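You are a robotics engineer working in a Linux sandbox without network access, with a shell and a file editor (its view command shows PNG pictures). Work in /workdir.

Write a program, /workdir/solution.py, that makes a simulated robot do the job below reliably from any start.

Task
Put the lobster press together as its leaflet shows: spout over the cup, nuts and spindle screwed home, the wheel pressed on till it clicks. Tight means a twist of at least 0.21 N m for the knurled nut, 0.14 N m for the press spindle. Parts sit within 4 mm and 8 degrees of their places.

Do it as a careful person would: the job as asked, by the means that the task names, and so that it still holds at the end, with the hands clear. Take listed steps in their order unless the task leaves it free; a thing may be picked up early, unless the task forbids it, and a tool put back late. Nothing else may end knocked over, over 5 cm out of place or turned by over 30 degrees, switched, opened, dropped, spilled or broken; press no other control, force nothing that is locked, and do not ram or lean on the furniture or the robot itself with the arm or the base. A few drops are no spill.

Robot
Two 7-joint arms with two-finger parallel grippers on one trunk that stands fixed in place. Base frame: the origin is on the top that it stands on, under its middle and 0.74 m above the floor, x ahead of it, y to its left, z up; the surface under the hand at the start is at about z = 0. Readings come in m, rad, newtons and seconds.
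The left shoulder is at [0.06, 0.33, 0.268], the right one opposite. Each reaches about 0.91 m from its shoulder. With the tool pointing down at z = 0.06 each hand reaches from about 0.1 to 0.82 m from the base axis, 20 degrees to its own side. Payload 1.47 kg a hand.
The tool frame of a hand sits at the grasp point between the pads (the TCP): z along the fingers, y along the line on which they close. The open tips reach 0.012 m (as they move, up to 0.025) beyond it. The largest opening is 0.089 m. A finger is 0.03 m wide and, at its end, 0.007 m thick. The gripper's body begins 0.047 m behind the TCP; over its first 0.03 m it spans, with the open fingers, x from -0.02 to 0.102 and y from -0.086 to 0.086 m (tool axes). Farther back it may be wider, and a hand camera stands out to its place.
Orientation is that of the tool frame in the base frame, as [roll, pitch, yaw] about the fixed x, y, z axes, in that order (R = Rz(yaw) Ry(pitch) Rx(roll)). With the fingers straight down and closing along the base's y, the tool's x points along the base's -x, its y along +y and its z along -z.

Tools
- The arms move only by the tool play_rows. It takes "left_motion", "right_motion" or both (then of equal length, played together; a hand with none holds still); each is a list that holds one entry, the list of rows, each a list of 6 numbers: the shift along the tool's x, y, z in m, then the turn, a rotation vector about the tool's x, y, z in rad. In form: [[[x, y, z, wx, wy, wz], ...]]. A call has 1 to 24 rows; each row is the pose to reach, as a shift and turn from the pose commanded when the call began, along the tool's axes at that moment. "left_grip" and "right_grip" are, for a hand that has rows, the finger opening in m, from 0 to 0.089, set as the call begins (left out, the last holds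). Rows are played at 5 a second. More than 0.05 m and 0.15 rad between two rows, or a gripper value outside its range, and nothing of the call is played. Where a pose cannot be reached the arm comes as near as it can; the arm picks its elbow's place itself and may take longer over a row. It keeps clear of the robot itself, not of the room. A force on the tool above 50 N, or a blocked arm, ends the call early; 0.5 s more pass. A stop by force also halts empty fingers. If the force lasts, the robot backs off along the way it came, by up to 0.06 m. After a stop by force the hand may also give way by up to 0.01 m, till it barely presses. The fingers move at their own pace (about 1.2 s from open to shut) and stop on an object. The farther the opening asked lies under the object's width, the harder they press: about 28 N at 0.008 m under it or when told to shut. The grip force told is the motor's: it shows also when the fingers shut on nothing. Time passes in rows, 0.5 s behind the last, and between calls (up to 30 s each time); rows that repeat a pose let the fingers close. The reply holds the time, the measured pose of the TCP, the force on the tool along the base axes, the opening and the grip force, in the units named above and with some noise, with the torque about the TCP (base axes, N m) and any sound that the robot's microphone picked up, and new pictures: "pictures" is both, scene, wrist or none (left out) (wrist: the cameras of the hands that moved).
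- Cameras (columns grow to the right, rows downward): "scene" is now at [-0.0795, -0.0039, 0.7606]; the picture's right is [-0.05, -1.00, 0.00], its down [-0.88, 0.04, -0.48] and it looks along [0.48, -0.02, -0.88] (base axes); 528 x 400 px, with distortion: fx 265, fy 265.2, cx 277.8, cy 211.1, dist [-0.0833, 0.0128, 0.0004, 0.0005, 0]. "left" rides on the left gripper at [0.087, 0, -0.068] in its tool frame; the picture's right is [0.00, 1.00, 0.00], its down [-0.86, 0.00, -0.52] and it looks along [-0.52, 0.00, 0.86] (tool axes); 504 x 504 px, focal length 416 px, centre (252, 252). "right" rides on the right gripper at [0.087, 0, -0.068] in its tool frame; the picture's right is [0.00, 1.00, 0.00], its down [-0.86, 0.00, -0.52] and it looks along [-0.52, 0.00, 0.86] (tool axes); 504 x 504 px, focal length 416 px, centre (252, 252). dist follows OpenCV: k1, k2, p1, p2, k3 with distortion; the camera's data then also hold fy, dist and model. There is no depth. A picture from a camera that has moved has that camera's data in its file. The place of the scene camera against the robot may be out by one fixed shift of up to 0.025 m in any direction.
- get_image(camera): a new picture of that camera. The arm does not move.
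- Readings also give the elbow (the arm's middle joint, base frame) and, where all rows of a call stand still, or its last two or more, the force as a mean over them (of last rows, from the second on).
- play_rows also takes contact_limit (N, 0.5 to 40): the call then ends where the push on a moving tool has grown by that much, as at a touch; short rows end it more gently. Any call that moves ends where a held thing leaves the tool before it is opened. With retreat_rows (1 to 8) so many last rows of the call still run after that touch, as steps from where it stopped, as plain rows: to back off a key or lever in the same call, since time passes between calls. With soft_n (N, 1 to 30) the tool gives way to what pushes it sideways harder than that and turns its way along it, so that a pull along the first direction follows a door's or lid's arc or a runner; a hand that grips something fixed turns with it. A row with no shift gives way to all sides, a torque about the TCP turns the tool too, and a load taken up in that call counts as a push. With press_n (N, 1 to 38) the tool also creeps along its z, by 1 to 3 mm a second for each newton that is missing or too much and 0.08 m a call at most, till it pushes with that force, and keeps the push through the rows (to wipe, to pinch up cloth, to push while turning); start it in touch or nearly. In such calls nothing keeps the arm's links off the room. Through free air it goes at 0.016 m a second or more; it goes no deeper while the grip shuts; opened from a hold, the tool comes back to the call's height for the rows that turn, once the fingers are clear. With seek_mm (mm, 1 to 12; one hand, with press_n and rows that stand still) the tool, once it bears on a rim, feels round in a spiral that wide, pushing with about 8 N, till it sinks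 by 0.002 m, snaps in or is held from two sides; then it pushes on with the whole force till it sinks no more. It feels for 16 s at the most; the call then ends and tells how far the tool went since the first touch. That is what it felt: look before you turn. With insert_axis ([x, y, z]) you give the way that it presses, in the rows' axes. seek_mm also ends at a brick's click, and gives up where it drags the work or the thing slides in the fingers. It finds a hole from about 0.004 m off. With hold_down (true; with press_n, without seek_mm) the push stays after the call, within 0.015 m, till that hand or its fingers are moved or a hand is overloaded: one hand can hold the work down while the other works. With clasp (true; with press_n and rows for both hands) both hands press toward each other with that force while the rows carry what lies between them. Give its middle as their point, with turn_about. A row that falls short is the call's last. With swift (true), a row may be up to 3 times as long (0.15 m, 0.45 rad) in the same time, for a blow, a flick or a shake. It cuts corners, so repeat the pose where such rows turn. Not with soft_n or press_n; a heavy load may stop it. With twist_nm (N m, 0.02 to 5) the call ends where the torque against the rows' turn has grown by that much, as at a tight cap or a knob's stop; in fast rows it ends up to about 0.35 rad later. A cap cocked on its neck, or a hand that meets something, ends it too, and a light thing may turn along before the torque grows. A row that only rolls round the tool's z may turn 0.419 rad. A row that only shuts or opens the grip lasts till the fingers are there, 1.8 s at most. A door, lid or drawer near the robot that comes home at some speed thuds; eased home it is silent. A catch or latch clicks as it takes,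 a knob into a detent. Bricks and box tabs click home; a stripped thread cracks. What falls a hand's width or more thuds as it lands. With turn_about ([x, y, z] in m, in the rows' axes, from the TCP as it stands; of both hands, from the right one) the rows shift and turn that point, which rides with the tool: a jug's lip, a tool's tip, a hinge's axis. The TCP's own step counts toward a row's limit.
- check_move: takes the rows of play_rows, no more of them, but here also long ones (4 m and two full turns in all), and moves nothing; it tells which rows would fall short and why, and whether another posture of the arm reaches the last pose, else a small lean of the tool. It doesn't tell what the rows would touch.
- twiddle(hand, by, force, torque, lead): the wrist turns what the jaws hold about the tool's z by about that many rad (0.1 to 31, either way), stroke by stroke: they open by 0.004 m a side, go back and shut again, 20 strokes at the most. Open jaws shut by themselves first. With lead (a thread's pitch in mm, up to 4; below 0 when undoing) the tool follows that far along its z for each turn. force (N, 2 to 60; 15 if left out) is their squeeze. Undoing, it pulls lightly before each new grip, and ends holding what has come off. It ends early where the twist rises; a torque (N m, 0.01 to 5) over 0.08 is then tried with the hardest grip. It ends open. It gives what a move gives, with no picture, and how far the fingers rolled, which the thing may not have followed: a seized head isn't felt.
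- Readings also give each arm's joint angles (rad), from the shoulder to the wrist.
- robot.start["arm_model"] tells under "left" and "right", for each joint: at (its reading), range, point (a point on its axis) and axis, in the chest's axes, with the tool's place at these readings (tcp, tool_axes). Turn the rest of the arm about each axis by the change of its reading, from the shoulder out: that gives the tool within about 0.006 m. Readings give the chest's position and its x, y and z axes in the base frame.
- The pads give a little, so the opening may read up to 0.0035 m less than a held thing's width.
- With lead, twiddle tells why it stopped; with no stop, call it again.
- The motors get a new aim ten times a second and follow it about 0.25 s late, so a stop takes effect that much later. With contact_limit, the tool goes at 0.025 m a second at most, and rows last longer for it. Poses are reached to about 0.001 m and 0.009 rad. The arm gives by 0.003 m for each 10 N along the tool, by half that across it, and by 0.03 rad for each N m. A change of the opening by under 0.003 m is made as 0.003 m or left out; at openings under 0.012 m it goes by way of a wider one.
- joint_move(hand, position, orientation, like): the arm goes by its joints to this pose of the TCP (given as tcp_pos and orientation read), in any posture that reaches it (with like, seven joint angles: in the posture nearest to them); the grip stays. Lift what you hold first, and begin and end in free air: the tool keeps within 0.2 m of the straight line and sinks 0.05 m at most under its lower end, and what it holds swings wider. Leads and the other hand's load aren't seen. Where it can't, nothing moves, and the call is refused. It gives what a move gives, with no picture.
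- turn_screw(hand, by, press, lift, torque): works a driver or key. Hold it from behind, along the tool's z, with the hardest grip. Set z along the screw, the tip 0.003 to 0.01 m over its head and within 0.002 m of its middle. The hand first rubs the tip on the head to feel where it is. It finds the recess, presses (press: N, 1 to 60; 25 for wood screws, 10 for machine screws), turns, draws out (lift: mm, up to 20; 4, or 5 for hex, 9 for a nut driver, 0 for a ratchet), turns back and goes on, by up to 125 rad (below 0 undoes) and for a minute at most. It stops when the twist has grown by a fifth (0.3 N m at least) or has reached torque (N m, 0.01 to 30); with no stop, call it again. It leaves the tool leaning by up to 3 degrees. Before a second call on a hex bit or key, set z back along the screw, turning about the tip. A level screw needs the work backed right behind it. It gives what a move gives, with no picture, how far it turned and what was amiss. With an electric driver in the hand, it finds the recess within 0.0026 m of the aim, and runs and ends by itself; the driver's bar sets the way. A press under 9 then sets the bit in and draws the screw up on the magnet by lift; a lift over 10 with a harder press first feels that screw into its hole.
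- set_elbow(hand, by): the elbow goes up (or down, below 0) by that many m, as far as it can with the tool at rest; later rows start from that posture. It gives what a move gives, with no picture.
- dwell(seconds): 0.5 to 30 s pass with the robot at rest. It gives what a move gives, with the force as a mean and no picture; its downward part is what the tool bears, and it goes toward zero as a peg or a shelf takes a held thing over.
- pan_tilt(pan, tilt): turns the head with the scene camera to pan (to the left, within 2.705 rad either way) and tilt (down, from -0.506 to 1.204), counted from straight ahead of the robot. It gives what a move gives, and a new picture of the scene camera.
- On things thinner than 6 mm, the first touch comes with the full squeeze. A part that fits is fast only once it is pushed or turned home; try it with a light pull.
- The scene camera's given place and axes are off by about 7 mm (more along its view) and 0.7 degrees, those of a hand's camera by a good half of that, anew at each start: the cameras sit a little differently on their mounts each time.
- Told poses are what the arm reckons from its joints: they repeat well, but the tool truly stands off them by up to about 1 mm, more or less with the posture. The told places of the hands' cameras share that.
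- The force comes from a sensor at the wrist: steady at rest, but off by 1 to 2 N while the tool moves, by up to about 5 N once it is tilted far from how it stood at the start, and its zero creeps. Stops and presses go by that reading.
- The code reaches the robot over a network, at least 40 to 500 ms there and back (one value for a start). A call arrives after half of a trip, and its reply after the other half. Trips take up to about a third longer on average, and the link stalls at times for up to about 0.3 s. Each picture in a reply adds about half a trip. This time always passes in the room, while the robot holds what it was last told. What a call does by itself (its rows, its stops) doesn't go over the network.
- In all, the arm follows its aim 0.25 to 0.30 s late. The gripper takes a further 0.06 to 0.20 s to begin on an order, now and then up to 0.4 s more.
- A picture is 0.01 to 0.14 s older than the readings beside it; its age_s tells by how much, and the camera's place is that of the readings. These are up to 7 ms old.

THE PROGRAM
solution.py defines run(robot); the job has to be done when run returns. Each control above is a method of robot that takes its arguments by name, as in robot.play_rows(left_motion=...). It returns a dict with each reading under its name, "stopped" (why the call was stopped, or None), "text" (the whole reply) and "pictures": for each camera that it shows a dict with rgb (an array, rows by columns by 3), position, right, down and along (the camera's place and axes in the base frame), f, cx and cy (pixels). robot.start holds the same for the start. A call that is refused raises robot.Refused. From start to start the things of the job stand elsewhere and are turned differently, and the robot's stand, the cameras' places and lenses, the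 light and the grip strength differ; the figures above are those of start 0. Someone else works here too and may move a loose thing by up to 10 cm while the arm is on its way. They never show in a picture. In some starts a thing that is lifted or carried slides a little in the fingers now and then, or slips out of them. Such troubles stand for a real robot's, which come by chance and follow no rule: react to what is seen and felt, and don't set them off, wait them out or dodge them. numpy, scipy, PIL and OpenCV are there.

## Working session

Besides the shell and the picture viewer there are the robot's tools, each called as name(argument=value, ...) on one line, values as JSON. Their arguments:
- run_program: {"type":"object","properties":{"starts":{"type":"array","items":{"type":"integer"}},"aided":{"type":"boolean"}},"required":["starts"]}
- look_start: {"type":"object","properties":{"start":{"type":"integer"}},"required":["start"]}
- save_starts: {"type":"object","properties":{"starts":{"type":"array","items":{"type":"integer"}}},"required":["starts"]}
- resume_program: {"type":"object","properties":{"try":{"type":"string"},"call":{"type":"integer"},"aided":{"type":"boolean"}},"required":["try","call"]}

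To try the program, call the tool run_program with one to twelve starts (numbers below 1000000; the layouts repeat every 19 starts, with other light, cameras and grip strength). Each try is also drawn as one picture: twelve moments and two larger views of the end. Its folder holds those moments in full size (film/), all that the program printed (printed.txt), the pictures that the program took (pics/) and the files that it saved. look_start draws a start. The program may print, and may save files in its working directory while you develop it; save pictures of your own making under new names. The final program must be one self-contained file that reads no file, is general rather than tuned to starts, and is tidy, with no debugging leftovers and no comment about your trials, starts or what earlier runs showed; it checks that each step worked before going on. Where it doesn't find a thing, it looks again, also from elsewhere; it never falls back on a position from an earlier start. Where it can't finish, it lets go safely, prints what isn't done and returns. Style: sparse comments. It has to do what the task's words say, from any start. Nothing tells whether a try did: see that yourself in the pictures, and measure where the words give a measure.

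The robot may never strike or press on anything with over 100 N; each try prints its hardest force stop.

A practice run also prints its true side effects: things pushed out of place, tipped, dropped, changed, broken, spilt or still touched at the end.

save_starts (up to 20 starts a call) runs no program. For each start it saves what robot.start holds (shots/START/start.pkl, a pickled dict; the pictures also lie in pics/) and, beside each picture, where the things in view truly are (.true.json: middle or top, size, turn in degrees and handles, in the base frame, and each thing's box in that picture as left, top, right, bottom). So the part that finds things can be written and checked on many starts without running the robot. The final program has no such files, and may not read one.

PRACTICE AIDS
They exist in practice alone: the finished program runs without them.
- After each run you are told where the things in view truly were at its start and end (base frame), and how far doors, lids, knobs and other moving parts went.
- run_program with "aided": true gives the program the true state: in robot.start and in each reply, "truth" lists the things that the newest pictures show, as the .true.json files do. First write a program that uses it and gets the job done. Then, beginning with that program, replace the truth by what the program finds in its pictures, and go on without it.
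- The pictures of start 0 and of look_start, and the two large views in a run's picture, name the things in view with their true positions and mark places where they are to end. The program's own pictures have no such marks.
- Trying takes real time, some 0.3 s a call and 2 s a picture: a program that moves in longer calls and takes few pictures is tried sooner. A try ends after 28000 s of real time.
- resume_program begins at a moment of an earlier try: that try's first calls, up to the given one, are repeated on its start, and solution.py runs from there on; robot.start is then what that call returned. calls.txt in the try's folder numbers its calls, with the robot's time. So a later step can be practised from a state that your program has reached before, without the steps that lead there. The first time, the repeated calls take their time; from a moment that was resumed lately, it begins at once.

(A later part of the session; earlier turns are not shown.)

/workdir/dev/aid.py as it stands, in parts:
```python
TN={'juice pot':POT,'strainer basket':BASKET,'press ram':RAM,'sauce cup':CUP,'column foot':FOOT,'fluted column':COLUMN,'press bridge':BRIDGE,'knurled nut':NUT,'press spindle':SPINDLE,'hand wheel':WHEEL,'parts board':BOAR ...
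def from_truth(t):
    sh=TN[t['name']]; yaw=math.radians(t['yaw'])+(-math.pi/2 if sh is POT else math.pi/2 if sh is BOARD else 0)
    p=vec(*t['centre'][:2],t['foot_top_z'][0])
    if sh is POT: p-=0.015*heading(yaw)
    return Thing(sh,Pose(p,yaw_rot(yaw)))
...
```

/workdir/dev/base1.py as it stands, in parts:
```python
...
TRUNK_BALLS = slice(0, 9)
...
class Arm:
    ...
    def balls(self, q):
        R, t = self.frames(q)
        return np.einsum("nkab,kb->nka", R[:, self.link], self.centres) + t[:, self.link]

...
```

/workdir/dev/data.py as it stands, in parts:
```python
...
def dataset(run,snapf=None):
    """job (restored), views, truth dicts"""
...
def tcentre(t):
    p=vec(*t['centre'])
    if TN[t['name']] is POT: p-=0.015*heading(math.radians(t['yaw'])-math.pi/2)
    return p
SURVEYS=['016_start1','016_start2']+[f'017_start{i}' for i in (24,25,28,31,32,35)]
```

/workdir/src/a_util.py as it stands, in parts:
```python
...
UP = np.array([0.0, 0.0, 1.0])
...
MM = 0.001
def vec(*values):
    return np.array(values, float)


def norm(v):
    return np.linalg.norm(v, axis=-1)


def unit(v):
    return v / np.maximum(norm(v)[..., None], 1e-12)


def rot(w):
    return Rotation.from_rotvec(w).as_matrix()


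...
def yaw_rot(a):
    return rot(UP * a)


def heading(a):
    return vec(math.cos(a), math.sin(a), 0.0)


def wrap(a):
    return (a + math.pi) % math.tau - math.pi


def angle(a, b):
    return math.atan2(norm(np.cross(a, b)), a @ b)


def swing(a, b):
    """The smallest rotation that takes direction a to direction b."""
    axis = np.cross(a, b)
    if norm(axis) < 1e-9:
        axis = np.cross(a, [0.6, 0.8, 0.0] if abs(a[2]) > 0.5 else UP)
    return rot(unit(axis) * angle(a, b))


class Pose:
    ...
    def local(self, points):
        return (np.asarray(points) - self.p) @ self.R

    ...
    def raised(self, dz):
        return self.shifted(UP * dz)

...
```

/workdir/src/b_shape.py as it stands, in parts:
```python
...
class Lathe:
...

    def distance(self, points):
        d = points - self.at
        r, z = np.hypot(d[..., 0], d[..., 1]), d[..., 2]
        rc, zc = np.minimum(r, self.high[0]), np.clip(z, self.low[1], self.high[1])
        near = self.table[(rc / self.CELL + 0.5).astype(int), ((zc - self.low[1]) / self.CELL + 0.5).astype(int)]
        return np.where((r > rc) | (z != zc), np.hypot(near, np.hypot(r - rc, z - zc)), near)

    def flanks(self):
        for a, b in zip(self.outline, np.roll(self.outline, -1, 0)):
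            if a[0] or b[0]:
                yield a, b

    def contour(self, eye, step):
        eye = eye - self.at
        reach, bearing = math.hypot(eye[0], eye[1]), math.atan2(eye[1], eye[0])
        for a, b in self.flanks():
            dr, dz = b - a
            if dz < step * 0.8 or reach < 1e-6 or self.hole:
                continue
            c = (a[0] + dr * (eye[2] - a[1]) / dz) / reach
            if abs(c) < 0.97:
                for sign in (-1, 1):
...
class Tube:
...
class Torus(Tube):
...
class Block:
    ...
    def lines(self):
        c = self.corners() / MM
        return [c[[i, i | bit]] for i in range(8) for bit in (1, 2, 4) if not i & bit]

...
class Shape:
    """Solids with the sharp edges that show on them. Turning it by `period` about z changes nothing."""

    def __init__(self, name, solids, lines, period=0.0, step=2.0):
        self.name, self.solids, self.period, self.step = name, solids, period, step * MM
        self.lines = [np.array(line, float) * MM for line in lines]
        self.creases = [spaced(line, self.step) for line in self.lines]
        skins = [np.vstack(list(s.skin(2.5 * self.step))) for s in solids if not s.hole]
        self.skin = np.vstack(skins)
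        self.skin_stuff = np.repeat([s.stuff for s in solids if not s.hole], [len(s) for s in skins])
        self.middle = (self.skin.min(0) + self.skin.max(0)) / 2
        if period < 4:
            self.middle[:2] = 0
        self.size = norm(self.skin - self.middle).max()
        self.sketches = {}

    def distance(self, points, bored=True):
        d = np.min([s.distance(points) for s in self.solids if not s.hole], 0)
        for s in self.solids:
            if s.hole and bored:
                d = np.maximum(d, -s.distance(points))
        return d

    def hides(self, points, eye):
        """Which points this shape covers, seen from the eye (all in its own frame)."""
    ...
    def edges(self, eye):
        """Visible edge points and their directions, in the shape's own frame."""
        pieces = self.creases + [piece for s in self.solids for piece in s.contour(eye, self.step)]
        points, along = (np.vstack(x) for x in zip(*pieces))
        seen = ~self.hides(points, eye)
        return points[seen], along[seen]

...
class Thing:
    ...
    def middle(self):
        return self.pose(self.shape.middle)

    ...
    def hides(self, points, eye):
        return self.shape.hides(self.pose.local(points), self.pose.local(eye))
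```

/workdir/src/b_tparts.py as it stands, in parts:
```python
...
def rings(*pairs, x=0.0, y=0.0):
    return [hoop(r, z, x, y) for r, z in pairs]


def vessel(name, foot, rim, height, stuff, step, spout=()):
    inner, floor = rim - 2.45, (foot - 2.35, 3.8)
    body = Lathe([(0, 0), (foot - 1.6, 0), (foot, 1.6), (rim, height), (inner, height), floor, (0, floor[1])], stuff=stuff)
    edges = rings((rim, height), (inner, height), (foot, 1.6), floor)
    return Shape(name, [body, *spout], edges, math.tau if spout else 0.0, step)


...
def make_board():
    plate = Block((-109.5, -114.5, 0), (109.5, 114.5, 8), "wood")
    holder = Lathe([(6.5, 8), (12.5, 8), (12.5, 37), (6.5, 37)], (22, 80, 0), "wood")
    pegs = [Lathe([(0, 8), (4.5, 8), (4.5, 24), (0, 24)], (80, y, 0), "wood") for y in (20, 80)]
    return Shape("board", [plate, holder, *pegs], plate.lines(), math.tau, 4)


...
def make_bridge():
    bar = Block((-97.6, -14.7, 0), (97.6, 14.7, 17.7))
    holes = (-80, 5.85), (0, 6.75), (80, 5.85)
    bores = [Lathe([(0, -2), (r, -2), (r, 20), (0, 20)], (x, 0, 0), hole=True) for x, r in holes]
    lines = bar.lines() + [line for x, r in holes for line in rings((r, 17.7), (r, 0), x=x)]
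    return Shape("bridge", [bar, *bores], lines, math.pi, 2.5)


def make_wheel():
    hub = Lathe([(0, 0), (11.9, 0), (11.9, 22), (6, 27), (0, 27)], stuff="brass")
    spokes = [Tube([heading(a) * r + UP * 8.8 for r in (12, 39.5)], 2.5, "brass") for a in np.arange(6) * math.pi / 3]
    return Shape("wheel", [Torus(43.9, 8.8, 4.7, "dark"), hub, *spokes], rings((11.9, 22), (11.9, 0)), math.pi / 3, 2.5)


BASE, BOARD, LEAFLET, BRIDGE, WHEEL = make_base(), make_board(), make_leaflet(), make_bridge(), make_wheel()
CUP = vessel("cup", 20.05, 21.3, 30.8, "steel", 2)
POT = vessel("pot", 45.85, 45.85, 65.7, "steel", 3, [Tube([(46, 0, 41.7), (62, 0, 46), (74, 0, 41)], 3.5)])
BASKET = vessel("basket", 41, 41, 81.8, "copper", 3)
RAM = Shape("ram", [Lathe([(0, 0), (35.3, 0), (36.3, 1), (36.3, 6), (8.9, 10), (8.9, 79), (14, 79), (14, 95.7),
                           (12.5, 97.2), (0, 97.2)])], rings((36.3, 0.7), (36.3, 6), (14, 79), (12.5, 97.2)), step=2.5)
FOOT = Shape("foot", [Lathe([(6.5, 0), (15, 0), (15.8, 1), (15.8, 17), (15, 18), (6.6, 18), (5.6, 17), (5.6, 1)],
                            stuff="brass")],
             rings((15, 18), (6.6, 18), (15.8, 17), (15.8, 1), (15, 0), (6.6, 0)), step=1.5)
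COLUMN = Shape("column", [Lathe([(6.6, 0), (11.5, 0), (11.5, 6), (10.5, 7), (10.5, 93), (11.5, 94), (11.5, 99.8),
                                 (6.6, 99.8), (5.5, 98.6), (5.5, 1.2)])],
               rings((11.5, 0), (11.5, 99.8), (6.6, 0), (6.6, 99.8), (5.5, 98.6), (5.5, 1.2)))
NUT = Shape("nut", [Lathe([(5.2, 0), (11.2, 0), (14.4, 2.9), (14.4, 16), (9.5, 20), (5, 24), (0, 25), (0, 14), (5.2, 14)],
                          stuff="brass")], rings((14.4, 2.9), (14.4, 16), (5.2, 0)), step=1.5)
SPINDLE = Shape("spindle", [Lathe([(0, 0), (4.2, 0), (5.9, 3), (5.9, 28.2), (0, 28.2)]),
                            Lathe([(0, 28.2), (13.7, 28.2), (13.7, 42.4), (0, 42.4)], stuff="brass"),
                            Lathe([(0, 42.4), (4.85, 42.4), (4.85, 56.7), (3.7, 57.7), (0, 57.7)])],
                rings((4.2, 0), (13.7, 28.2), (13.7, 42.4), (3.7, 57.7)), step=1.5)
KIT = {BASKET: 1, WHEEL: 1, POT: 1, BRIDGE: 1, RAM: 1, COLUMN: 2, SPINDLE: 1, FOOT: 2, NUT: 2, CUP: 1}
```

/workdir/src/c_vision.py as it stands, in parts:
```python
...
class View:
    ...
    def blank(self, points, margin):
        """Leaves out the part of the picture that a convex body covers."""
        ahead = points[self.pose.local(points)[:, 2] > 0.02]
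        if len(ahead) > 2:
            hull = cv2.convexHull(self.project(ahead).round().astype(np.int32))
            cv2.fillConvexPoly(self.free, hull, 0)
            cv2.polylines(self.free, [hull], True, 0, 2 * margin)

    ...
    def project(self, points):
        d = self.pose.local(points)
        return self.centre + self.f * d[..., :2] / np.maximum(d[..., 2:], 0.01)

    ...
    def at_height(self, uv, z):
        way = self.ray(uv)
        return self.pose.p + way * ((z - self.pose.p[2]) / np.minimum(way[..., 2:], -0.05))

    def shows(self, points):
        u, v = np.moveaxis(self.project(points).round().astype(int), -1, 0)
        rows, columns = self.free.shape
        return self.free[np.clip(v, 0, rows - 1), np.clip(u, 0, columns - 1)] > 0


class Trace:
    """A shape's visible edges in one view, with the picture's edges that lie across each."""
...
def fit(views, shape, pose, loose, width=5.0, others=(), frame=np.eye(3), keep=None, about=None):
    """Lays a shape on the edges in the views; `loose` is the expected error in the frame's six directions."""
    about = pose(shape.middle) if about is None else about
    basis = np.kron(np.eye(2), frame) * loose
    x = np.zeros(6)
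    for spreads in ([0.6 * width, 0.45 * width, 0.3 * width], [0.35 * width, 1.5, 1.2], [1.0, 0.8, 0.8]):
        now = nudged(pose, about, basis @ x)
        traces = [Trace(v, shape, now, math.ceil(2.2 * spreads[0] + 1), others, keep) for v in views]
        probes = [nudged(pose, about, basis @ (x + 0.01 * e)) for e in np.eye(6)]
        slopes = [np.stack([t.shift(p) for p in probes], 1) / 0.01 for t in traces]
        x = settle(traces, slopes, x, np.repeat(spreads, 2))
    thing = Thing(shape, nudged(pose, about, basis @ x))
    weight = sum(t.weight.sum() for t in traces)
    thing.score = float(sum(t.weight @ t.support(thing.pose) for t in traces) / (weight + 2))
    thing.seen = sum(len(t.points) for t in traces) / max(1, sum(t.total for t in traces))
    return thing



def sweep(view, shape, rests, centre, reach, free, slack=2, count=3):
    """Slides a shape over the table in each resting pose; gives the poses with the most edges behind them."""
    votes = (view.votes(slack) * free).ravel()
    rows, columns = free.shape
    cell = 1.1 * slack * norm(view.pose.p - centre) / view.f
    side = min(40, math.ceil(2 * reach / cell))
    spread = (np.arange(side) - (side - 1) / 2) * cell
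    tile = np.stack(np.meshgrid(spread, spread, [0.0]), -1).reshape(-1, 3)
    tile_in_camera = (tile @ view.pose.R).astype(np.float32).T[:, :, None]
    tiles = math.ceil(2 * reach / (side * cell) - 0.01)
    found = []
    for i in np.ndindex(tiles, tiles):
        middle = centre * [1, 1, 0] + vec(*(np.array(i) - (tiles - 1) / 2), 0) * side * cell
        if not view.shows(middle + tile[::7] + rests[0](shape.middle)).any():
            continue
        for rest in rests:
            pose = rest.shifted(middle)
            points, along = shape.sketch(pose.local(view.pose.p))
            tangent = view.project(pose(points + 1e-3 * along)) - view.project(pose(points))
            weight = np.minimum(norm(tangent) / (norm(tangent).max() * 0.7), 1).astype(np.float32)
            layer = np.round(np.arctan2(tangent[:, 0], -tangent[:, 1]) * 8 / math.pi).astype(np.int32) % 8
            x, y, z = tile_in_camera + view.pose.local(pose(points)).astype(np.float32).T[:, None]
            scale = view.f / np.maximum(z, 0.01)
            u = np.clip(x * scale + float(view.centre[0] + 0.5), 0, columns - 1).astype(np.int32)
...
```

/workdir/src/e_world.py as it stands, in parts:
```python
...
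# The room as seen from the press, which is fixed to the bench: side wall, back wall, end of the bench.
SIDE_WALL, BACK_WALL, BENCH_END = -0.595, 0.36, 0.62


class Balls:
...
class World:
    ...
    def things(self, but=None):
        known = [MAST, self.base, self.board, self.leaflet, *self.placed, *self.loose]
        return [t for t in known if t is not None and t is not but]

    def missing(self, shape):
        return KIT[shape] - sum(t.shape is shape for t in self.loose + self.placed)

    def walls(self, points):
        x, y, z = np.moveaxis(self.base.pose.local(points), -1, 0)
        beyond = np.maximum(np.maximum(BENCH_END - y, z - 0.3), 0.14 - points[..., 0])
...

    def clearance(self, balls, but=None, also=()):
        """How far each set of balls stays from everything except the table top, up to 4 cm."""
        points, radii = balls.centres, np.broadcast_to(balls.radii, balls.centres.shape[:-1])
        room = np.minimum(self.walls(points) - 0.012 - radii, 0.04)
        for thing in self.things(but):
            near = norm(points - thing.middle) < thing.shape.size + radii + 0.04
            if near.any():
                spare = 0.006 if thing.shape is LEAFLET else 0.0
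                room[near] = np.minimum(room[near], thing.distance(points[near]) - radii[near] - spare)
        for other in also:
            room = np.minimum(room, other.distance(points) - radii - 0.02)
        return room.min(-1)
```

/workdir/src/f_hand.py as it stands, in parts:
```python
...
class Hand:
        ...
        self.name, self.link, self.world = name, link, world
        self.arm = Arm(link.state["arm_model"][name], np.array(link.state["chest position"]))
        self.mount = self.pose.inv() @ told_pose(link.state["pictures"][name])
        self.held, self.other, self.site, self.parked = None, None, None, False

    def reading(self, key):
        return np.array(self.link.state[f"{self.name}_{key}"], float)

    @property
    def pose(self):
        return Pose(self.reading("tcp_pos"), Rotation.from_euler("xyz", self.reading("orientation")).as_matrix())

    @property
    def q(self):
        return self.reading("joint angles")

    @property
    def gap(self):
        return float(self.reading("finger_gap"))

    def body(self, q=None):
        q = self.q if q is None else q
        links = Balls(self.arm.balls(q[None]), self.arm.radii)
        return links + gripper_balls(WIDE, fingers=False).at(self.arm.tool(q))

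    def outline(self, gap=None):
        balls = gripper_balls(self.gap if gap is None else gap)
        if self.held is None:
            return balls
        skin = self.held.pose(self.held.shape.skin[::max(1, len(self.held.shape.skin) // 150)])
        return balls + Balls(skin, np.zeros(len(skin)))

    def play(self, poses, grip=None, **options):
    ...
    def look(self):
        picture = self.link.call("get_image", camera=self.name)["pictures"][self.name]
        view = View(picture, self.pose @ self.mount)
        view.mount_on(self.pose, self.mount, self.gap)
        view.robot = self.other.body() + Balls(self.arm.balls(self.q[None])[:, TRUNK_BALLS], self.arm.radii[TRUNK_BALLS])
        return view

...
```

```bash
cd /workdir && cp -r src tmp/src_bak1 && python - <<'E'
import re
s=open('src/b_shape.py').read()
s=s.replace('''    """Solids with the sharp edges that show on them. Turning it by `period` about z changes nothing."""

    def __init__(self, name, solids, lines, period=0.0, step=2.0):
        self.name, self.solids, self.period, self.step = name, solids, period, step * MM
''','''    """Solids with the sharp edges that show on them. Turning it by `period` about z changes nothing;
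    tipped about x by any of `tips` (degrees) it also lies still."""

    def __init__(self, name, solids, lines, period=0.0, step=2.0, tips=()):
        self.name, self.solids, self.period, self.step, self.tips = name, solids, period, step * MM, tips
''')
s=s.replace('''        skins = [np.vstack(list(s.skin(2.5 * self.step))) for s in solids if not s.hole]
        self.skin = np.vstack(skins)
        self.skin_stuff = np.repeat([s.stuff for s in solids if not s.hole], [len(s) for s in skins])
''','''        self.skins = [np.vstack(list(s.skin(2.5 * self.step))) for s in solids if not s.hole]
        self.skin = np.vstack(self.skins)
        thin = slice(None, None, max(1, len(self.skin) // 160))
        self.dots = self.skin[thin]
        self.stuffs = np.repeat([s.stuff for s in solids if not s.hole], [len(s) for s in self.skins])[thin]
''')
s=s.replace('''    def distance(self, points, bored=True):
        d = np.min([s.distance(points) for s in self.solids if not s.hole], 0)
        for s in self.solids:
            if s.hole and bored:
                d = np.maximum(d, -s.distance(points))
        return d
''','''    def distance(self, points):
        d = np.min([s.distance(points) for s in self.solids if not s.hole], 0)
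        for s in self.solids:
            if s.hole:
                d = np.maximum(d, -s.distance(points))
        return d

    def resting(self, tip, yaw):
        """The pose in which it lies on a level top, its middle over the origin."""
        R = yaw_rot(yaw) @ rot([math.radians(tip), 0, 0])
        return Pose(-R @ self.middle * [1, 1, 0] - UP * (self.skin @ R[2]).min(), R)

    def rests(self, tips, fineness):
        """Resting poses, turned in steps that move no point by more than `fineness`."""
        poses = []
        for tip in tips:
            period = self.period if tip % 180 == 0 or self.period == math.pi else math.tau
            count = max(1, math.ceil(period * self.size / fineness))
            poses += [self.resting(tip, period * i / count) for i in range(count)]
        return poses
''')
s=s.replace('''    def distance(self, points):
        return self.shape.distance(self.pose.local(points))
''','''    @property
    def dots(self):
        return self.pose(self.shape.dots)

    @property
    def tilt(self):
        return angle(self.pose.axis, UP)

    def distance(self, points):
        return self.shape.distance(self.pose.local(points))
''')
open('src/b_shape.py','w').write(s)

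s=open('src/b_tparts.py').read()
s=s.replace("return Shape(name, [body, *spout], edges, math.tau if spout else 0.0, step)","return Shape(name, [body, *spout], edges, math.tau if spout else 0.0, step, (89, 180))")
s=s.replace('return Shape("board", [plate, holder, *pegs], plate.lines(), math.tau, 4)','return Shape("board", [plate, holder, *pegs], plate.lines() + rings((6.5, 37), (12.5, 37), x=22, y=80), math.tau, 4)')
s=s.replace('lines, math.pi, 2.5)','lines, math.pi, 2.5, (90,))')
s=s.replace('''    return Shape("wheel", [Torus(43.9, 8.8, 4.7, "dark"), hub, *spokes], rings((11.9, 22), (11.9, 0)), math.pi / 3, 2.5)''',
'''    rim = Torus(43.9, 8.8, 4.7, "dark")
    return Shape("wheel", [rim, hub, *spokes], rings((11.9, 22), (11.9, 0)), math.pi / 3, 2.5, (160,))''')
s=s.replace('''POT = vessel("pot", 45.85, 45.85, 65.7, "steel", 3, [Tube([(46, 0, 41.7), (62, 0, 46), (74, 0, 41)], 3.5)])
''','''POT = vessel("pot", 45.85, 45.85, 65.7, "steel", 3, [Tube([(46, 0, 41.7), (62, 0, 46), (74, 0, 41)], 3.5)])
POT_BODY = vessel("pot", 45.85, 45.85, 65.7, "steel", 3)
''')
s=s.replace('''(12.5, 97.2), (0, 97.2)])], rings((36.3, 0.7), (36.3, 6), (14, 79), (12.5, 97.2)), step=2.5)''','''(12.5, 97.2), (0, 97.2)])],
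            rings((36.3, 0.7), (36.3, 6), (14, 79), (12.5, 97.2)), step=2.5, tips=(104, 180))''')
s=s.replace("(15, 0), (6.6, 0)), step=1.5)","(15, 0), (6.6, 0)), step=1.5, tips=(90,))")
s=s.replace("(5.5, 98.6), (5.5, 1.2)))","(5.5, 98.6), (5.5, 1.2)), tips=(90,))")
s=s.replace('''stuff="brass")], rings((14.4, 2.9), (14.4, 16), (5.2, 0)), step=1.5)''','''stuff="brass")], rings((14.4, 2.9), (14.4, 16), (5.2, 0)), step=1.5, tips=(90, 140))''')
s=s.replace("(3.7, 57.7)), step=1.5)","(3.7, 57.7)), step=1.5, tips=(74, 90, 122, 180))")
open('src/b_tparts.py','w').write(s)

s=open('src/c_vision.py').read()
s=s.replace('''    weight = sum(t.weight.sum() for t in traces)
    thing.score = float(sum(t.weight @ t.support(thing.pose) for t in traces) / (weight + 2))
    thing.seen = sum(len(t.points) for t in traces) / max(1, sum(t.total for t in traces))
    return thing

''','''    weights, supports = np.array([(t.weight.sum(), t.weight @ t.support(thing.pose)) for t in traces]).T
    thing.score, thing.scores = supports.sum() / (weights.sum() + 2), supports / (weights + 2)
    thing.evidence = (supports - 0.45 * weights).sum()
    thing.seen = sum(len(t.points) for t in traces) / max(1, sum(t.total for t in traces))
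    return thing
''')
s=s.replace('''def sweep(view, shape, rests, centre, reach, free, slack=2, count=3):''','''def sweep(view, shape, rests, centre, reach, free, slack=2, count=3, floor=None):''')
s=s.replace('''    tile = np.stack(np.meshgrid(spread, spread, [0.0]), -1).reshape(-1, 3)
    tile_in_camera = (tile @ view.pose.R).astype(np.float32).T[:, :, None]
''','''    square = np.stack(np.meshgrid(spread, spread, [0.0]), -1).reshape(-1, 3)
''')
s=s.replace('''        if not view.shows(middle + tile[::7] + rests[0](shape.middle)).any():
            continue
''','''        tile = square + UP * (floor(middle + square)[:, None] if floor else 0)
        tile = tile[~np.isnan(tile[:, 2])]
        if not view.shows(middle + tile + rests[0](shape.middle)).any():
            continue
        tile_in_camera = (tile @ view.pose.R).astype(np.float32).T[:, :, None]
''')
open('src/c_vision.py','w').write(s)

s=open('src/e_world.py').read()
s=s.replace('''    def clearance(self''','''    def floor(self, points):
        """The height of the top under each point; NaN off the bench."""
        height = np.zeros(len(points))
        for thing in (self.board, self.base):
            if thing is not None:
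                plate = thing.shape.solids[0]
                height[plate.distance(thing.pose.local(points * [1, 1, 0] + 0.005 * UP)) < 0] = plate.high[2]
        y = self.base.pose.local(points)[:, 1]
        return np.where((self.walls(points) > 0.01) & (y < BENCH_END) & (points[:, 0] > BENCH_FRONT), height, np.nan)

    def clearance(self''')
s=s.replace("SIDE_WALL, BACK_WALL, BENCH_END = -0.595, 0.36, 0.62","SIDE_WALL, BACK_WALL, BENCH_END = -0.595, 0.36, 0.62\nBENCH_FRONT = -0.08")
open('src/e_world.py','w').write(s)
s=open('src/f_hand.py').read()
s=s.replace('''        skin = self.held.pose(self.held.shape.skin[::max(1, len(self.held.shape.skin) // 150)])
        return balls + Balls(skin, np.zeros(len(skin)))
''','''        return balls + Balls(self.held.dots, np.zeros(len(self.held.dots)))
''')
s=s.replace('''    def outline(self''','''    def trunk(self):
        return Balls(self.arm.balls(self.q[None])[:, TRUNK_BALLS], self.arm.radii[TRUNK_BALLS])

    def outline(self''')
s=s.replace("self.other.body() + Balls(self.arm.balls(self.q[None])[:, TRUNK_BALLS], self.arm.radii[TRUNK_BALLS])\n        return view","self.other.body() + self.trunk()\n        return view")
open('src/f_hand.py','w').write(s)
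E
cat > src/f_spot.py <<'E'


# ---------------------------------------------------------------- telling parts in pictures

LYING_STILL = vec(0.004, 0.004, 0.0007, 0.002, 0.002, 0.05)
PROPPED = vec(0.004, 0.004, 0.004, 0.15, 0.15, 0.08)
SMALL_BRASS = (FOOT, NUT, SPINDLE)


def coloured_right(view, thing):
    seen = view.shows(thing.dots) & ~thing.hides(thing.dots, view.pose.p)
    stuffs = thing.shape.stuffs
    stuff = next(s for s in ("brass", "copper", "wood", "steel") if s in stuffs)
    u, v = view.project(thing.dots[seen & (stuffs == stuff)]).round().astype(int).T
    if len(u) < 3:
        return False
    yellow, red = view.yellow[v, u], view.red[v, u]
    brass, copper = np.mean(yellow - red > 0.2), np.mean((red > 0.33) & (red > 0.7 * yellow))
    return {"brass": brass > 0.3, "copper": copper > 0.3, "wood": np.mean(yellow > 0.15) > 0.5,
            "steel": brass < 0.4 and copper < 0.5}[stuff]


def parallax(views, point):
    ways = [point - view.pose.p for view in views]
    return max((angle(a, b) for a in ways for b in ways), default=0.0)


class Spotter:
    """Finds parts in the pictures that it is given."""

    def __init__(self, world):
        self.world, self.views = world, []

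    def covers(self, views, thing=None):
        return [t for t in self.world.things(thing)]

    def unexplained(self, view):
        """The pixels that no known thing accounts for."""
        lens = copy.copy(view)
        lens.free = view.free.copy()
        for thing in self.world.things():
            if thing.shape in (BASE, BOARD):
                points = thing.pose(thing.shape.edges(thing.pose.local(view.pose.p))[0])
                for u, v in view.project(points[view.shows(points)]).round().astype(int).tolist():
                    cv2.circle(lens.free, (u, v), 3, 0, -1)
            else:
                for skin in thing.shape.skins:
                    lens.blank(thing.pose(skin), 2)
        return lens.free

    def witnesses(self, thing):
        """The views that show the thing best."""
        rated = []
        for view in self.views:
            seen, distance = view.shows(thing.dots), norm(thing.middle - view.pose.p)
            if seen.mean() > 0.3 and distance < 0.7:
                for cover in [view.robot, *self.world.things()]:
                    seen[seen] = ~cover.hides(thing.dots[seen], view.pose.p)
                if seen.mean() > (0.3 if thing.shape is BOARD else 0.55):
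                    rated.append((seen.mean() / distance, view))
        return [view for _, view in sorted(rated, key=lambda r: -r[0])[:4]]

    def overlap(self, thing, but=None):
        """How deep the thing reaches into the bench or into anything known."""
        near = [t for t in self.world.things(but) if norm(t.middle - thing.middle) < t.shape.size + thing.shape.size]
        twins = [0.01 for t in near if t.shape in KIT and norm(t.middle - thing.middle) < 0.02]
        return max([-thing.dots[:, 2].min(), *(-t.distance(thing.dots).min() for t in near), *twins])

    def with_spout(self, views, body):
        turned = [body.pose @ Pose(R=yaw_rot(a)) for a in np.arange(0, math.tau, 0.07)]
        traces = ([Trace(v, POT, pose, 2, keep=lambda p: p[:, 0] > 0.048) for v in views] for pose in turned)
        support = [sum(t.weight @ (t.support(pose) - 0.3) for t in some) for some, pose in zip(traces, turned)]
        return turned[np.argmax(support)]

    def refine(self, views, thing, width=5.0, but=None):
        """The best pose near the given one: lying flat or, if that tells clearly more, propped on something."""
        covers, shape = self.world.things(but), thing.shape
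        flat = fit(views, shape, self.laid_flat(thing), LYING_STILL, width, covers)
        if shape is BOARD:
            return flat
        near = [t for t in covers if t.distance(flat.dots).min() < 0.006]
        level = np.ptp(np.nan_to_num(self.world.floor(flat.dots))) < 0.001
        if level and all(t.shape in (BASE, BOARD) for t in near) and flat.score > 0.62:
            return flat
        starts = [flat.pose, thing.pose]
        if shape.size < 0.04:
            starts += [flat.pose.turned(rot(0.45 * heading(a)), flat.middle).raised(0.004) for a in np.arange(6) * 1.05]
        propped = [fit(views, shape, pose, PROPPED, width, covers) for pose in starts]
        propped = max(propped, key=lambda t: t.evidence - 1000 * max(0, self.overlap(t, but) - 0.002))
        return propped if propped.score > flat.score + 0.03 or self.overlap(flat, but) > 0.002 else flat

    def laid_flat(self, thing):
        """The resting pose that is nearest to the thing's."""
        shape, pose = thing.shape, thing.pose
        tip = min((0, *shape.tips), key=lambda t: abs(math.radians(t) - thing.tilt))
        aside = unit(pose.axis * [1, 1, 0] + 1e-9)
        axis = math.cos(math.radians(tip)) * UP + math.sin(math.radians(tip)) * aside
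        R = swing(pose.axis, axis) @ pose.R
        if shape is BRIDGE:
            R = shape.resting(tip, pose.yaw).R
        pose = Pose(thing.middle - R @ shape.middle, R)
        floor = 0.0 if shape is BOARD else np.nan_to_num(self.world.floor(thing.middle[None]))[0]
        return pose.raised(floor - pose(shape.skin)[:, 2].min())

    def hunches(self, view, shape, tips, centre, reach, free, count):
        """Poses that one view speaks for."""
        model = POT_BODY if shape is POT else shape
        slack = 3 if shape in (BRIDGE, BOARD) else 2
        rests = model.rests(tips, 3 * slack * norm(centre - view.pose.p) / view.f)
        floor = None if shape is BOARD else self.world.floor
        for hunch in sweep(view, model, rests, centre, reach, free, slack, count, floor):
            if hunch.score > 0.17 and coloured_right(view, hunch) and self.overlap(hunch) < 0.009:
                loose = PROPPED if shape in (WHEEL, BRIDGE) else LYING_STILL
                found = fit([view], model, hunch.pose, loose, 4, [view.robot, *self.world.things()])
                if found.score > 0.45 and found.seen > 0.4:
                    yield Thing(shape, found.pose, found.score)

    def identify(self, view, hunch, free):
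        """The best of all the readings of what lies there, judged in every view that shows it."""
        views, found = self.witnesses(hunch) or [view], []
        rivals = [hunch]
        if hunch.shape in SMALL_BRASS:
            place = view.at_height(view.project(hunch.middle), 0.02)
            rivals += [h for s in SMALL_BRASS for tip in (0, *s.tips) for h in self.hunches(view, s, [tip], place, 0.025, free, 1)]
        for rival in rivals:
            if rival.shape is POT:
                body = fit(views, POT_BODY, rival.pose, LYING_STILL, 7, self.world.things())
                rival = Thing(POT, self.with_spout(views, body))
            found.append(fit(views, rival.shape, self.laid_flat(rival), LYING_STILL, 7, self.world.things()))
        found.sort(key=lambda t: -t.evidence)
        best = max((self.refine(views, t, 6) for t in found[:2]), key=lambda t: t.evidence)
        best.backers = [v for v, score in zip(views, best.scores) if score > 0.52]
        best.views = views
        return best
E
cat > tmp/t6.py <<'E'
exec(open('dev/data.py').read())
rows=[]
for run in SURVEYS[int(sys.argv[1])::2]:
    job,views,truth=dataset(run); w=job.world; sp=Spotter(w); t0=time.process_time(); print('==',run)
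    sp.views=views[:6]
    for k,v in enumerate(views):
        if k>=6: sp.views.append(v)
        centre=v.at_height(v.centre-[0,30],0)
        for shape in [BOARD,*KIT]:
            if (w.board is not None if shape is BOARD else w.missing(shape)<=0): continue
            free=sp.unexplained(v)
            for h in sp.hunches(v,shape,[0],centre,0.3,free,3):
                if sp.overlap(h)>0.009: continue
                f=sp.identify(v,h,free)
                near=min(truth,key=lambda t:norm(tcentre(t)-(f.middle if f.shape is not POT else f.pose((0,0,.033))))+((TN[t['name']] is BOARD)!=(f.shape is BOARD))); d=tcentre(near)-(f.middle if f.shape is not POT else f.pose((0,0,.033)))
                ok=TN[near['name']] is f.shape and norm(d)<0.012
                take=f.score>0.58 and parallax(f.backers,f.middle)>0.25 and sp.overlap(f)<0.004
                if take or ok or f.score>0.5: print(f"{'TAKE' if take else '    '} {'ok ' if ok else 'BAD'} v{v.n} {f.shape.name:7s} {f.score:.2f} {f.scores.round(2)} par {parallax(f.backers,f.middle):.2f} ov {sp.overlap(f)*1000:.1f} tilt {math.degrees(f.tilt):.0f}/{near['tilt']}",(d*1000).round(1),'' if ok else near['name'], f'yaw {math.degrees(wrap(f.pose.yaw-from_truth(near).pose.yaw)):.1f}' if f.shape.period else '')
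                if take:
                    if f.shape is BOARD: w.board=f; break
                    w.loose.append(f)
    print('missing',[s.name for s in KIT if w.missing(s)],time.process_time()-t0)
E
(python tmp/t6.py 0 > tmp/o0 2>&1 & python tmp/t6.py 1 > tmp/o1 2>&1; wait); cat tmp/o0
```

```text
== 016_start1
TAKE ok  v1 board   0.66 [0.7  0.71 0.47 0.73] par 0.65 ov 0.0 tilt 0/0 [-1.  -0.   0.4]  yaw 0.0
TAKE ok  v1 ram     0.69 [0.67 0.65 0.73 0.7 ] par 0.77 ov -0.8 tilt 0/0 [-0.7  0.6 -0.4]  
TAKE ok  v1 column  0.65 [0.69 0.56 0.63 0.72] par 0.74 ov -0.7 tilt 0/0 [-0.6 -0.1 -0.8]  
TAKE ok  v1 foot    0.77 [0.66 0.72 0.86 0.79] par 0.55 ov 0.1 tilt 0/0 [-0.9  0.4  0.1]  
     BAD v1 foot    0.53 [0.6  0.6  0.41 0.51] par 0.01 ov 3.9 tilt 11/33 [-0.5  3.1  8.7] knurled nut 
TAKE ok  v1 nut     0.73 [0.81 0.8  0.65 0.58] par 0.56 ov -0.3 tilt 31/33 [-0.6  0.4  0.1]  
TAKE ok  v1 foot    0.71 [0.82 0.78 0.58 0.61] par 0.63 ov -0.1 tilt 0/0 [-1.9 -0.5 -0.1]  
     ok  v2 pot     0.64 [0.66 0.61] par 0.00 ov 0.3 tilt 0/0 [-0.8  0.1  0.3]  yaw 0.7
     ok  v3 pot     0.64 [0.66 0.61] par 0.00 ov 0.3 tilt 0/0 [-0.8  0.1  0.3]  yaw 0.7
TAKE ok  v3 cup     0.78 [0.78 0.75 0.78] par 0.66 ov 0.9 tilt 0/0 [-1.1  0.1  1.5]  
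     ok  v4 bridge  0.74 [0.74] par 0.00 ov 0.0 tilt 0/0 [-1.1  0.6  0.2]  yaw 179.9
     ok  v4 bridge  0.73 [0.73] par 0.00 ov -3.4 tilt 1/0 [-3.2 -6.  -4.7]  yaw 179.6
     ok  v4 column  0.57 [0.54 0.53 0.61] par 0.44 ov -0.1 tilt 0/0 [-1.1  0.7 -0.2]  
     ok  v4 nut     0.76 [0.76] par 0.00 ov 0.1 tilt 0/0 [-0.9  0.8  0.8]  
     ok  v6 basket  0.68 [0.69 0.65] par 0.00 ov 0.5 tilt 0/0 [-0.7 -0.7  0.6]  
     ok  v6 pot     0.64 [0.66 0.61] par 0.00 ov 0.4 tilt 0/0 [-0.8  0.1  0.3]  yaw 0.7
TAKE ok  v7 basket  0.75 [0.82 0.68 0.67] par 0.46 ov 0.6 tilt 0/0 [-0.5 -0.8  0.7]  
TAKE ok  v7 pot     0.66 [0.67 0.66 0.62] par 0.67 ov 0.6 tilt 0/0 [-0.7 -0.3  0.6]  yaw -1.0
     BAD v7 bridge  0.71 [0.71] par 0.00 ov 8.6 tilt 28/0 [  54.4 -217.6   32.6] strainer basket yaw -15.3
     BAD v7 bridge  0.61 [0.61] par 0.00 ov 7.5 tilt 28/0 [ -16.9 -217.3   32.2] strainer basket yaw -14.9
     BAD v7 bridge  0.64 [0.64] par 0.00 ov 6.4 tilt 28/0 [  -0.  -217.5   32.4] strainer basket yaw -14.0
     ok  v8 wheel   0.82 [0.82] par 0.00 ov 0.1 tilt 0/0 [-0.9  1.1  0.6]  yaw -179.8
TAKE ok  v8 bridge  0.76 [0.77 0.73] par 0.61 ov 0.3 tilt 0/0 [-0.8  0.7  0.5]  yaw 180.0
     BAD v8 bridge  0.55 [0.55] par 0.00 ov 6.1 tilt 3/0 [ 3.1 77.4 -2.3] press bridge yaw 179.9
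     BAD v8 bridge  0.51 [0.51] par 0.00 ov 7.1 tilt 3/0 [ -3.2 -23.7  -2.2] press bridge yaw -179.0
TAKE ok  v8 column  0.62 [0.71 0.52 0.49 0.63] par 0.48 ov 0.3 tilt 0/0 [-0.9  0.6  0.3]  
TAKE ok  v8 nut     0.71 [0.66 0.75] par 0.76 ov 0.2 tilt 0/0 [-0.5  0.8  0.9]  
     ok  v12 wheel   0.79 [0.81 0.76] par 0.25 ov 0.4 tilt 0/0 [-1.1  1.5  0.9]  yaw -179.6
     ok  v13 wheel   0.78 [0.79 0.79 0.76] par 0.25 ov -0.0 tilt 0/0 [-1.   1.5  0.5]  yaw -179.8
     ok  v15 wheel   0.78 [0.79 0.79 0.76] par 0.25 ov -0.0 tilt 0/0 [-1.   1.5  0.5]  yaw -179.8
     ok  v18 wheel   0.73 [0.67 0.81 0.75 0.71] par 0.25 ov -0.0 tilt 0/0 [-0.8  1.8  0.5]  yaw -179.9
missing ['wheel', 'spindle'] 38.6176023
== 017_start24
TAKE ok  v1 board   0.65 [0.69 0.63 0.5  0.75] par 0.58 ov 1.6 tilt 0/0 [-0.1 -0.4  1.9]  yaw 0.1
TAKE ok  v1 pot     0.64 [0.63 0.59 0.63 0.69] par 0.57 ov 0.3 tilt 0/0 [-0.2 -0.1  0.3]  yaw 0.7
TAKE ok  v1 ram     0.61 [0.41 0.6  0.67 0.73] par 0.78 ov -0.4 tilt 0/0 [-0.3 -0.4 -0. ]  
     ok  v1 column  0.58 [0.55 0.63 0.49 0.61] par 0.64 ov -0.5 tilt 0/0 [-0.1 -0.7  0.4]  
TAKE ok  v1 spindle 0.80 [0.74 0.71 0.85 0.85] par 0.71 ov 0.3 tilt 0/0 [-0.3 -0.5  0.5]  
TAKE ok  v1 nut     0.67 [0.74 0.46 0.59 0.81] par 0.67 ov 0.4 tilt 0/0 [-0.7 -0.1  1.2]  
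TAKE ok  v1 foot    0.75 [0.75 0.73 0.74 0.73] par 0.72 ov 1.2 tilt 16/16 [-0.6 -0.3  1.5]  
     ok  v2 basket  0.78 [0.82 0.71] par 0.11 ov 0.6 tilt 0/0 [ 0.8 -1.3  0.7]  
TAKE ok  v2 cup     0.68 [0.66 0.66 0.7 ] par 0.49 ov 1.2 tilt 0/0 [ 0.4 -0.8  1.8]  
     ok  v3 bridge  0.83 [0.83] par 0.00 ov -0.0 tilt 0/0 [-0.2 -1.8  0.1]  yaw -179.9
     ok  v4 basket  0.78 [0.82 0.71] par 0.11 ov 0.6 tilt 0/0 [ 0.8 -1.3  0.7]  
TAKE ok  v5 column  0.58 [0.63 0.55 0.49 0.61] par 0.64 ov -0.5 tilt 0/0 [-0.1 -0.7  0.4]  
     ok  v5 column  0.65 [0.65] par 0.00 ov -0.0 tilt 0/0 [ 0.7 -1.1  0.1]  
     ok  v6 bridge  0.83 [0.83] par 0.00 ov -0.0 tilt 0/0 [-0.2 -1.8  0.1]  yaw -179.9
     ok  v6 bridge  0.82 [0.82] par 0.00 ov -3.5 tilt 1/0 [-3.5 -7.3 -4.5]  yaw 179.7
     ok  v6 bridge  0.68 [0.68] par 0.00 ov 8.3 tilt 4/0 [ 2.  10.   2.6]  yaw 178.0
     ok  v6 nut     0.75 [0.75] par 0.00 ov -1.4 tilt 0/0 [-0.7 -2.4  0.8]  
     ok  v6 nut     0.75 [0.75] par 0.00 ov -1.4 tilt 0/0 [-0.7 -2.4  0.8]  
TAKE ok  v7 basket  0.76 [0.74 0.81 0.71] par 1.51 ov 0.6 tilt 0/0 [ 0.9 -1.1  0.7]  
     ok  v8 wheel   0.80 [0.8] par 0.00 ov 1.0 tilt 13/13 [-0.8 -0.8  1.8]  yaw 119.8
TAKE ok  v8 column  0.70 [0.77 0.62] par 1.66 ov -0.5 tilt 0/0 [-0.1 -0.7  0.5]  
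     ok  v8 foot    0.88 [0.88] par 0.00 ov 0.1 tilt 0/0 [-1.1  0.4  0.1]  
     ok  v8 foot    0.88 [0.88] par 0.00 ov 0.1 tilt 0/0 [-1.1  0.4  0.1]  
TAKE ok  v8 nut     0.76 [0.75 0.72] par 1.29 ov -0.6 tilt 0/0 [-0.4 -0.8  1.6]  
TAKE ok  v9 bridge  0.84 [0.87 0.78] par 0.96 ov 0.8 tilt 0/0 [-0.2 -0.2  0.9]  yaw -179.9
TAKE BAD v9 bridge  0.60 [0.63 0.53] par 0.98 ov 0.7 tilt 0/0 [ -1.4 -23.1   0.2] press bridge yaw -179.9
     BAD v9 bridge  0.60 [0.62 0.55] par 0.93 ov 8.6 tilt 2/0 [ 0.1 23.6 -0.1] press bridge yaw 179.2
TAKE ok  v9 foot    0.85 [0.8  0.88] par 0.48 ov 0.1 tilt 0/0 [-1.   0.2  0.1]  
TAKE ok  v12 wheel   0.80 [0.8 0.8] par 0.72 ov -1.0 tilt 13/13 [-1.4 -0.1 -0.1]  yaw 119.7
missing ['bridge'] 35.167771138000006
== 017_start28
TAKE ok  v1 board   0.64 [0.7  0.54 0.64 0.67] par 0.63 ov 1.0 tilt 0/0 [ 0.1 -0.2  1.3]  yaw 0.0
TAKE ok  v1 pot     0.66 [0.64 0.66 0.68] par 0.42 ov 1.3 tilt 0/0 [-0.5 -1.8  1.3]  yaw 1.5
     BAD v1 bridge  0.63 [0.63] par 0.00 ov 3.3 tilt 9/0 [-212.8   60.3   23.1] juice pot yaw -124.1
TAKE ok  v1 column  0.62 [0.64 0.56 0.62] par 0.48 ov -0.7 tilt 0/0 [ 0.1 -0.1  0.1]  
TAKE ok  v1 nut     0.76 [0.7  0.72 0.79 0.76] par 0.71 ov 0.4 tilt 0/0 [ 0.2 -0.   1.1]  
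TAKE ok  v1 foot    0.79 [0.72 0.83 0.83 0.76] par 0.73 ov 0.6 tilt 0/0 [ 0.6 -0.7  0.6]  
TAKE ok  v1 nut     0.77 [0.79 0.81 0.65] par 0.62 ov 0.2 tilt 0/0 [ 0.1 -0.8  1. ]  
TAKE ok  v1 cup     0.69 [0.71 0.66 0.68 0.69] par 0.72 ov 0.3 tilt 0/0 [0.2 0.3 0.9]  
TAKE ok  v2 basket  0.70 [0.66 0.69 0.74] par 0.42 ov 0.7 tilt 0/0 [ 0.1 -1.2  0.8]  
TAKE ok  v2 ram     0.69 [0.68 0.67 0.72 0.68] par 0.74 ov -0.6 tilt 0/0 [-0.4  0.1 -0.3]  
TAKE ok  v2 foot    0.77 [0.78 0.75 0.76 0.72] par 0.70 ov 0.2 tilt 0/0 [-0.2 -0.2  0.2]  
     BAD v3 nut     0.86 [0.86] par 0.00 ov -0.0 tilt 0/0 [25.4 19.2 16.7] press spindle 
     ok  v4 bridge  0.72 [0.72] par 0.00 ov -0.7 tilt 0/0 [-0.  -1.1  0.1]  yaw 179.5
     BAD v4 bridge  0.55 [0.55] par 0.00 ov 1.0 tilt 4/0 [-7.6 21.6  0.8] press bridge yaw 179.5
     ok  v5 column  0.58 [0.69 0.49] par 0.00 ov -0.0 tilt 0/0 [0.1 0.7 0.6]  
     BAD v7 bridge  0.63 [0.63] par 0.00 ov 10.1 tilt 31/0 [ 137.5 -321.9   26. ] juice pot yaw -140.3
     ok  v8 wheel   0.84 [0.84] par 0.00 ov 0.1 tilt 0/0 [-0.6  0.2  0.6]  yaw -60.1
     ok  v8 bridge  0.72 [0.72] par 0.00 ov -0.7 tilt 0/0 [-0.  -1.1  0.1]  yaw 179.5
     BAD v8 bridge  0.55 [0.55] par 0.00 ov 4.0 tilt 5/0 [ -23.9 -106.9    5.4] hand wheel yaw 65.3
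TAKE ok  v8 column  0.60 [0.64 0.64 0.48] par 0.48 ov -0.2 tilt 0/0 [-0.1  0.5  0.3]  
TAKE ok  v9 bridge  0.79 [0.81 0.75] par 0.73 ov 2.6 tilt 6/0 [1.  0.8 1.2]  yaw 179.7
     ok  v9 spindle 0.82 [0.82] par 0.00 ov 0.0 tilt 0/0 [-0.4  0.3  0.2]  
TAKE ok  v12 wheel   0.83 [0.81 0.84] par 0.40 ov 0.1 tilt 0/0 [-0.5  0.2  0.6]  yaw -60.2
TAKE ok  v13 spindle 0.84 [0.82 0.83] par 0.37 ov -0.1 tilt 0/0 [-0.3  0.3  0. ]  
missing [] 36.11679877
== 017_start32
TAKE ok  v1 board   0.74 [0.67 0.81 0.8  0.69] par 0.71 ov -0.3 tilt 0/0 [ 0.1 -0.3  0. ]  yaw 0.0
TAKE ok  v1 pot     0.69 [0.64 0.71 0.67 0.74] par 0.45 ov 1.1 tilt 0/0 [-1.1 -1.3  1.1]  yaw -0.4
TAKE ok  v1 column  0.70 [0.7  0.67 0.76 0.62] par 0.81 ov -0.1 tilt 0/0 [ 0.1 -0.5 -0.4]  
TAKE ok  v1 spindle 0.78 [0.76 0.69 0.84 0.76] par 0.80 ov -0.2 tilt 0/0 [-0.4  0.1 -0.1]  
     BAD v1 nut     0.53 [0.5  0.68 0.31 0.72] par 0.04 ov 10.0 tilt 136/0 [-5.2 -8.9  8.9] press spindle 
TAKE ok  v1 nut     0.79 [0.8  0.68 0.84 0.76] par 0.58 ov 0.5 tilt 0/0 [-0.3 -0.8  1.2]  
     ok  v1 foot    0.77 [0.77] par 0.00 ov 0.0 tilt 0/0 [ 0.2 -0.6  0. ]  
     ok  v1 foot    0.80 [0.77 0.81] par 0.02 ov 0.0 tilt 0/0 [ 0.1 -0.7  0. ]  
TAKE ok  v1 cup     0.71 [0.68 0.76 0.6  0.75] par 0.69 ov 0.7 tilt 0/0 [-0.3 -0.3  1.3]  
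     ok  v2 basket  0.74 [0.76 0.69] par 0.02 ov 0.3 tilt 0/0 [ 0.1 -1.   0.4]  
TAKE ok  v2 ram     0.68 [0.73 0.67 0.52 0.76] par 0.78 ov -1.6 tilt 0/0 [-0.1 -0.1 -1.2]  
TAKE ok  v2 foot    0.74 [0.82 0.73 0.78 0.57] par 0.68 ov -0.8 tilt 0/0 [-0.9 -0.2 -0.8]  
     ok  v3 nut     0.89 [0.89] par 0.00 ov 0.0 tilt 0/0 [0.9 1.4 0.8]  
     ok  v3 nut     0.89 [0.89] par 0.00 ov 0.0 tilt 0/0 [0.9 1.4 0.8]  
     ok  v4 basket  0.74 [0.76 0.69] par 0.02 ov 0.3 tilt 0/0 [ 0.1 -1.1  0.4]  
     ok  v4 basket  0.74 [0.76 0.69] par 0.02 ov 0.3 tilt 0/0 [ 0.1 -1.   0.4]  
     ok  v5 foot    0.77 [0.77] par 0.00 ov 0.0 tilt 0/0 [ 0.2 -0.6  0. ]  
     ok  v5 foot    0.80 [0.77 0.81] par 0.02 ov 0.0 tilt 0/0 [ 0.1 -0.7  0. ]  
     ok  v6 wheel   0.61 [0.61] par 0.00 ov 0.5 tilt 0/0 [0.3 1.9 0.5]  yaw 120.3
     ok  v6 column  0.67 [0.67] par 0.00 ov 0.8 tilt 0/0 [-0.1  1.5  0.1]  
     ok  v6 nut     0.89 [0.89] par 0.00 ov 0.0 tilt 0/0 [0.9 1.4 0.8]  
     BAD v6 nut     0.60 [0.6] par 0.00 ov 0.5 tilt 0/0 [-11.5 -25.5   1.8] hand wheel 
TAKE ok  v7 wheel   0.60 [0.6  0.58] par 0.58 ov -0.5 tilt 0/0 [ 0.1 -0.3 -0.5]  yaw 120.1
     ok  v7 bridge  0.82 [0.82] par 0.00 ov -0.1 tilt 0/0 [-0.6  0.3  0.1]  yaw -179.8
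     BAD v7 bridge  0.63 [0.63] par 0.00 ov 1.8 tilt 3/0 [-23.2   6.5   0.9] press bridge yaw -179.9
     BAD v7 bridge  0.64 [0.64] par 0.00 ov 1.0 tilt 4/0 [21.7 -5.2  0.1] press bridge yaw -179.9
TAKE ok  v7 column  0.68 [0.71 0.62 0.64] par 0.72 ov -0.0 tilt 0/0 [ 0.2 -0.2 -0.4]  
TAKE ok  v8 basket  0.79 [0.84 0.77 0.67] par 1.43 ov -0.3 tilt 0/0 [-0.  -0.1 -0.2]  
TAKE ok  v9 nut     0.84 [0.81 0.84] par 0.33 ov -0.2 tilt 0/0 [0.5 0.6 0.6]  
     BAD v10 bridge  0.64 [0.64] par 0.00 ov 12.9 tilt 46/0 [243.6 -46.1  33.2] strainer basket yaw -21.4
     BAD v10 bridge  0.61 [0.61] par 0.00 ov 8.1 tilt 46/0 [242.1   9.3  31.9] strainer basket yaw -18.4
     BAD v10 bridge  0.60 [0.6] par 0.00 ov 9.6 tilt 46/0 [242.6 -24.6  32.3] strainer basket yaw -19.8
     BAD v11 bridge  0.63 [0.63] par 0.00 ov 0.1 tilt 0/0 [ -19.9 -369.4   24.2] juice pot yaw 86.9
     BAD v11 bridge  0.55 [0.55] par 0.00 ov 0.1 tilt 0/0 [ -55.3 -369.3   24.2] juice pot yaw 86.8
     ok  v12 bridge  0.82 [0.82] par 0.00 ov -0.1 tilt 0/0 [-0.6  0.3  0.1]  yaw -179.8
TAKE ok  v12 foot    0.80 [0.82 0.74] par 0.46 ov 0.4 tilt 0/0 [-0.9  0.2  0.4]  
     ok  v13 bridge  0.81 [0.8  0.82] par 0.20 ov 0.1 tilt 0/0 [-0.4  0.5  0.2]  yaw -179.8
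     ok  v13 bridge  0.62 [0.6  0.63] par 0.20 ov 0.1 tilt 0/0 [11.3 -2.3  0.3]  yaw -179.8
missing ['bridge'] 39.937777104000006
```

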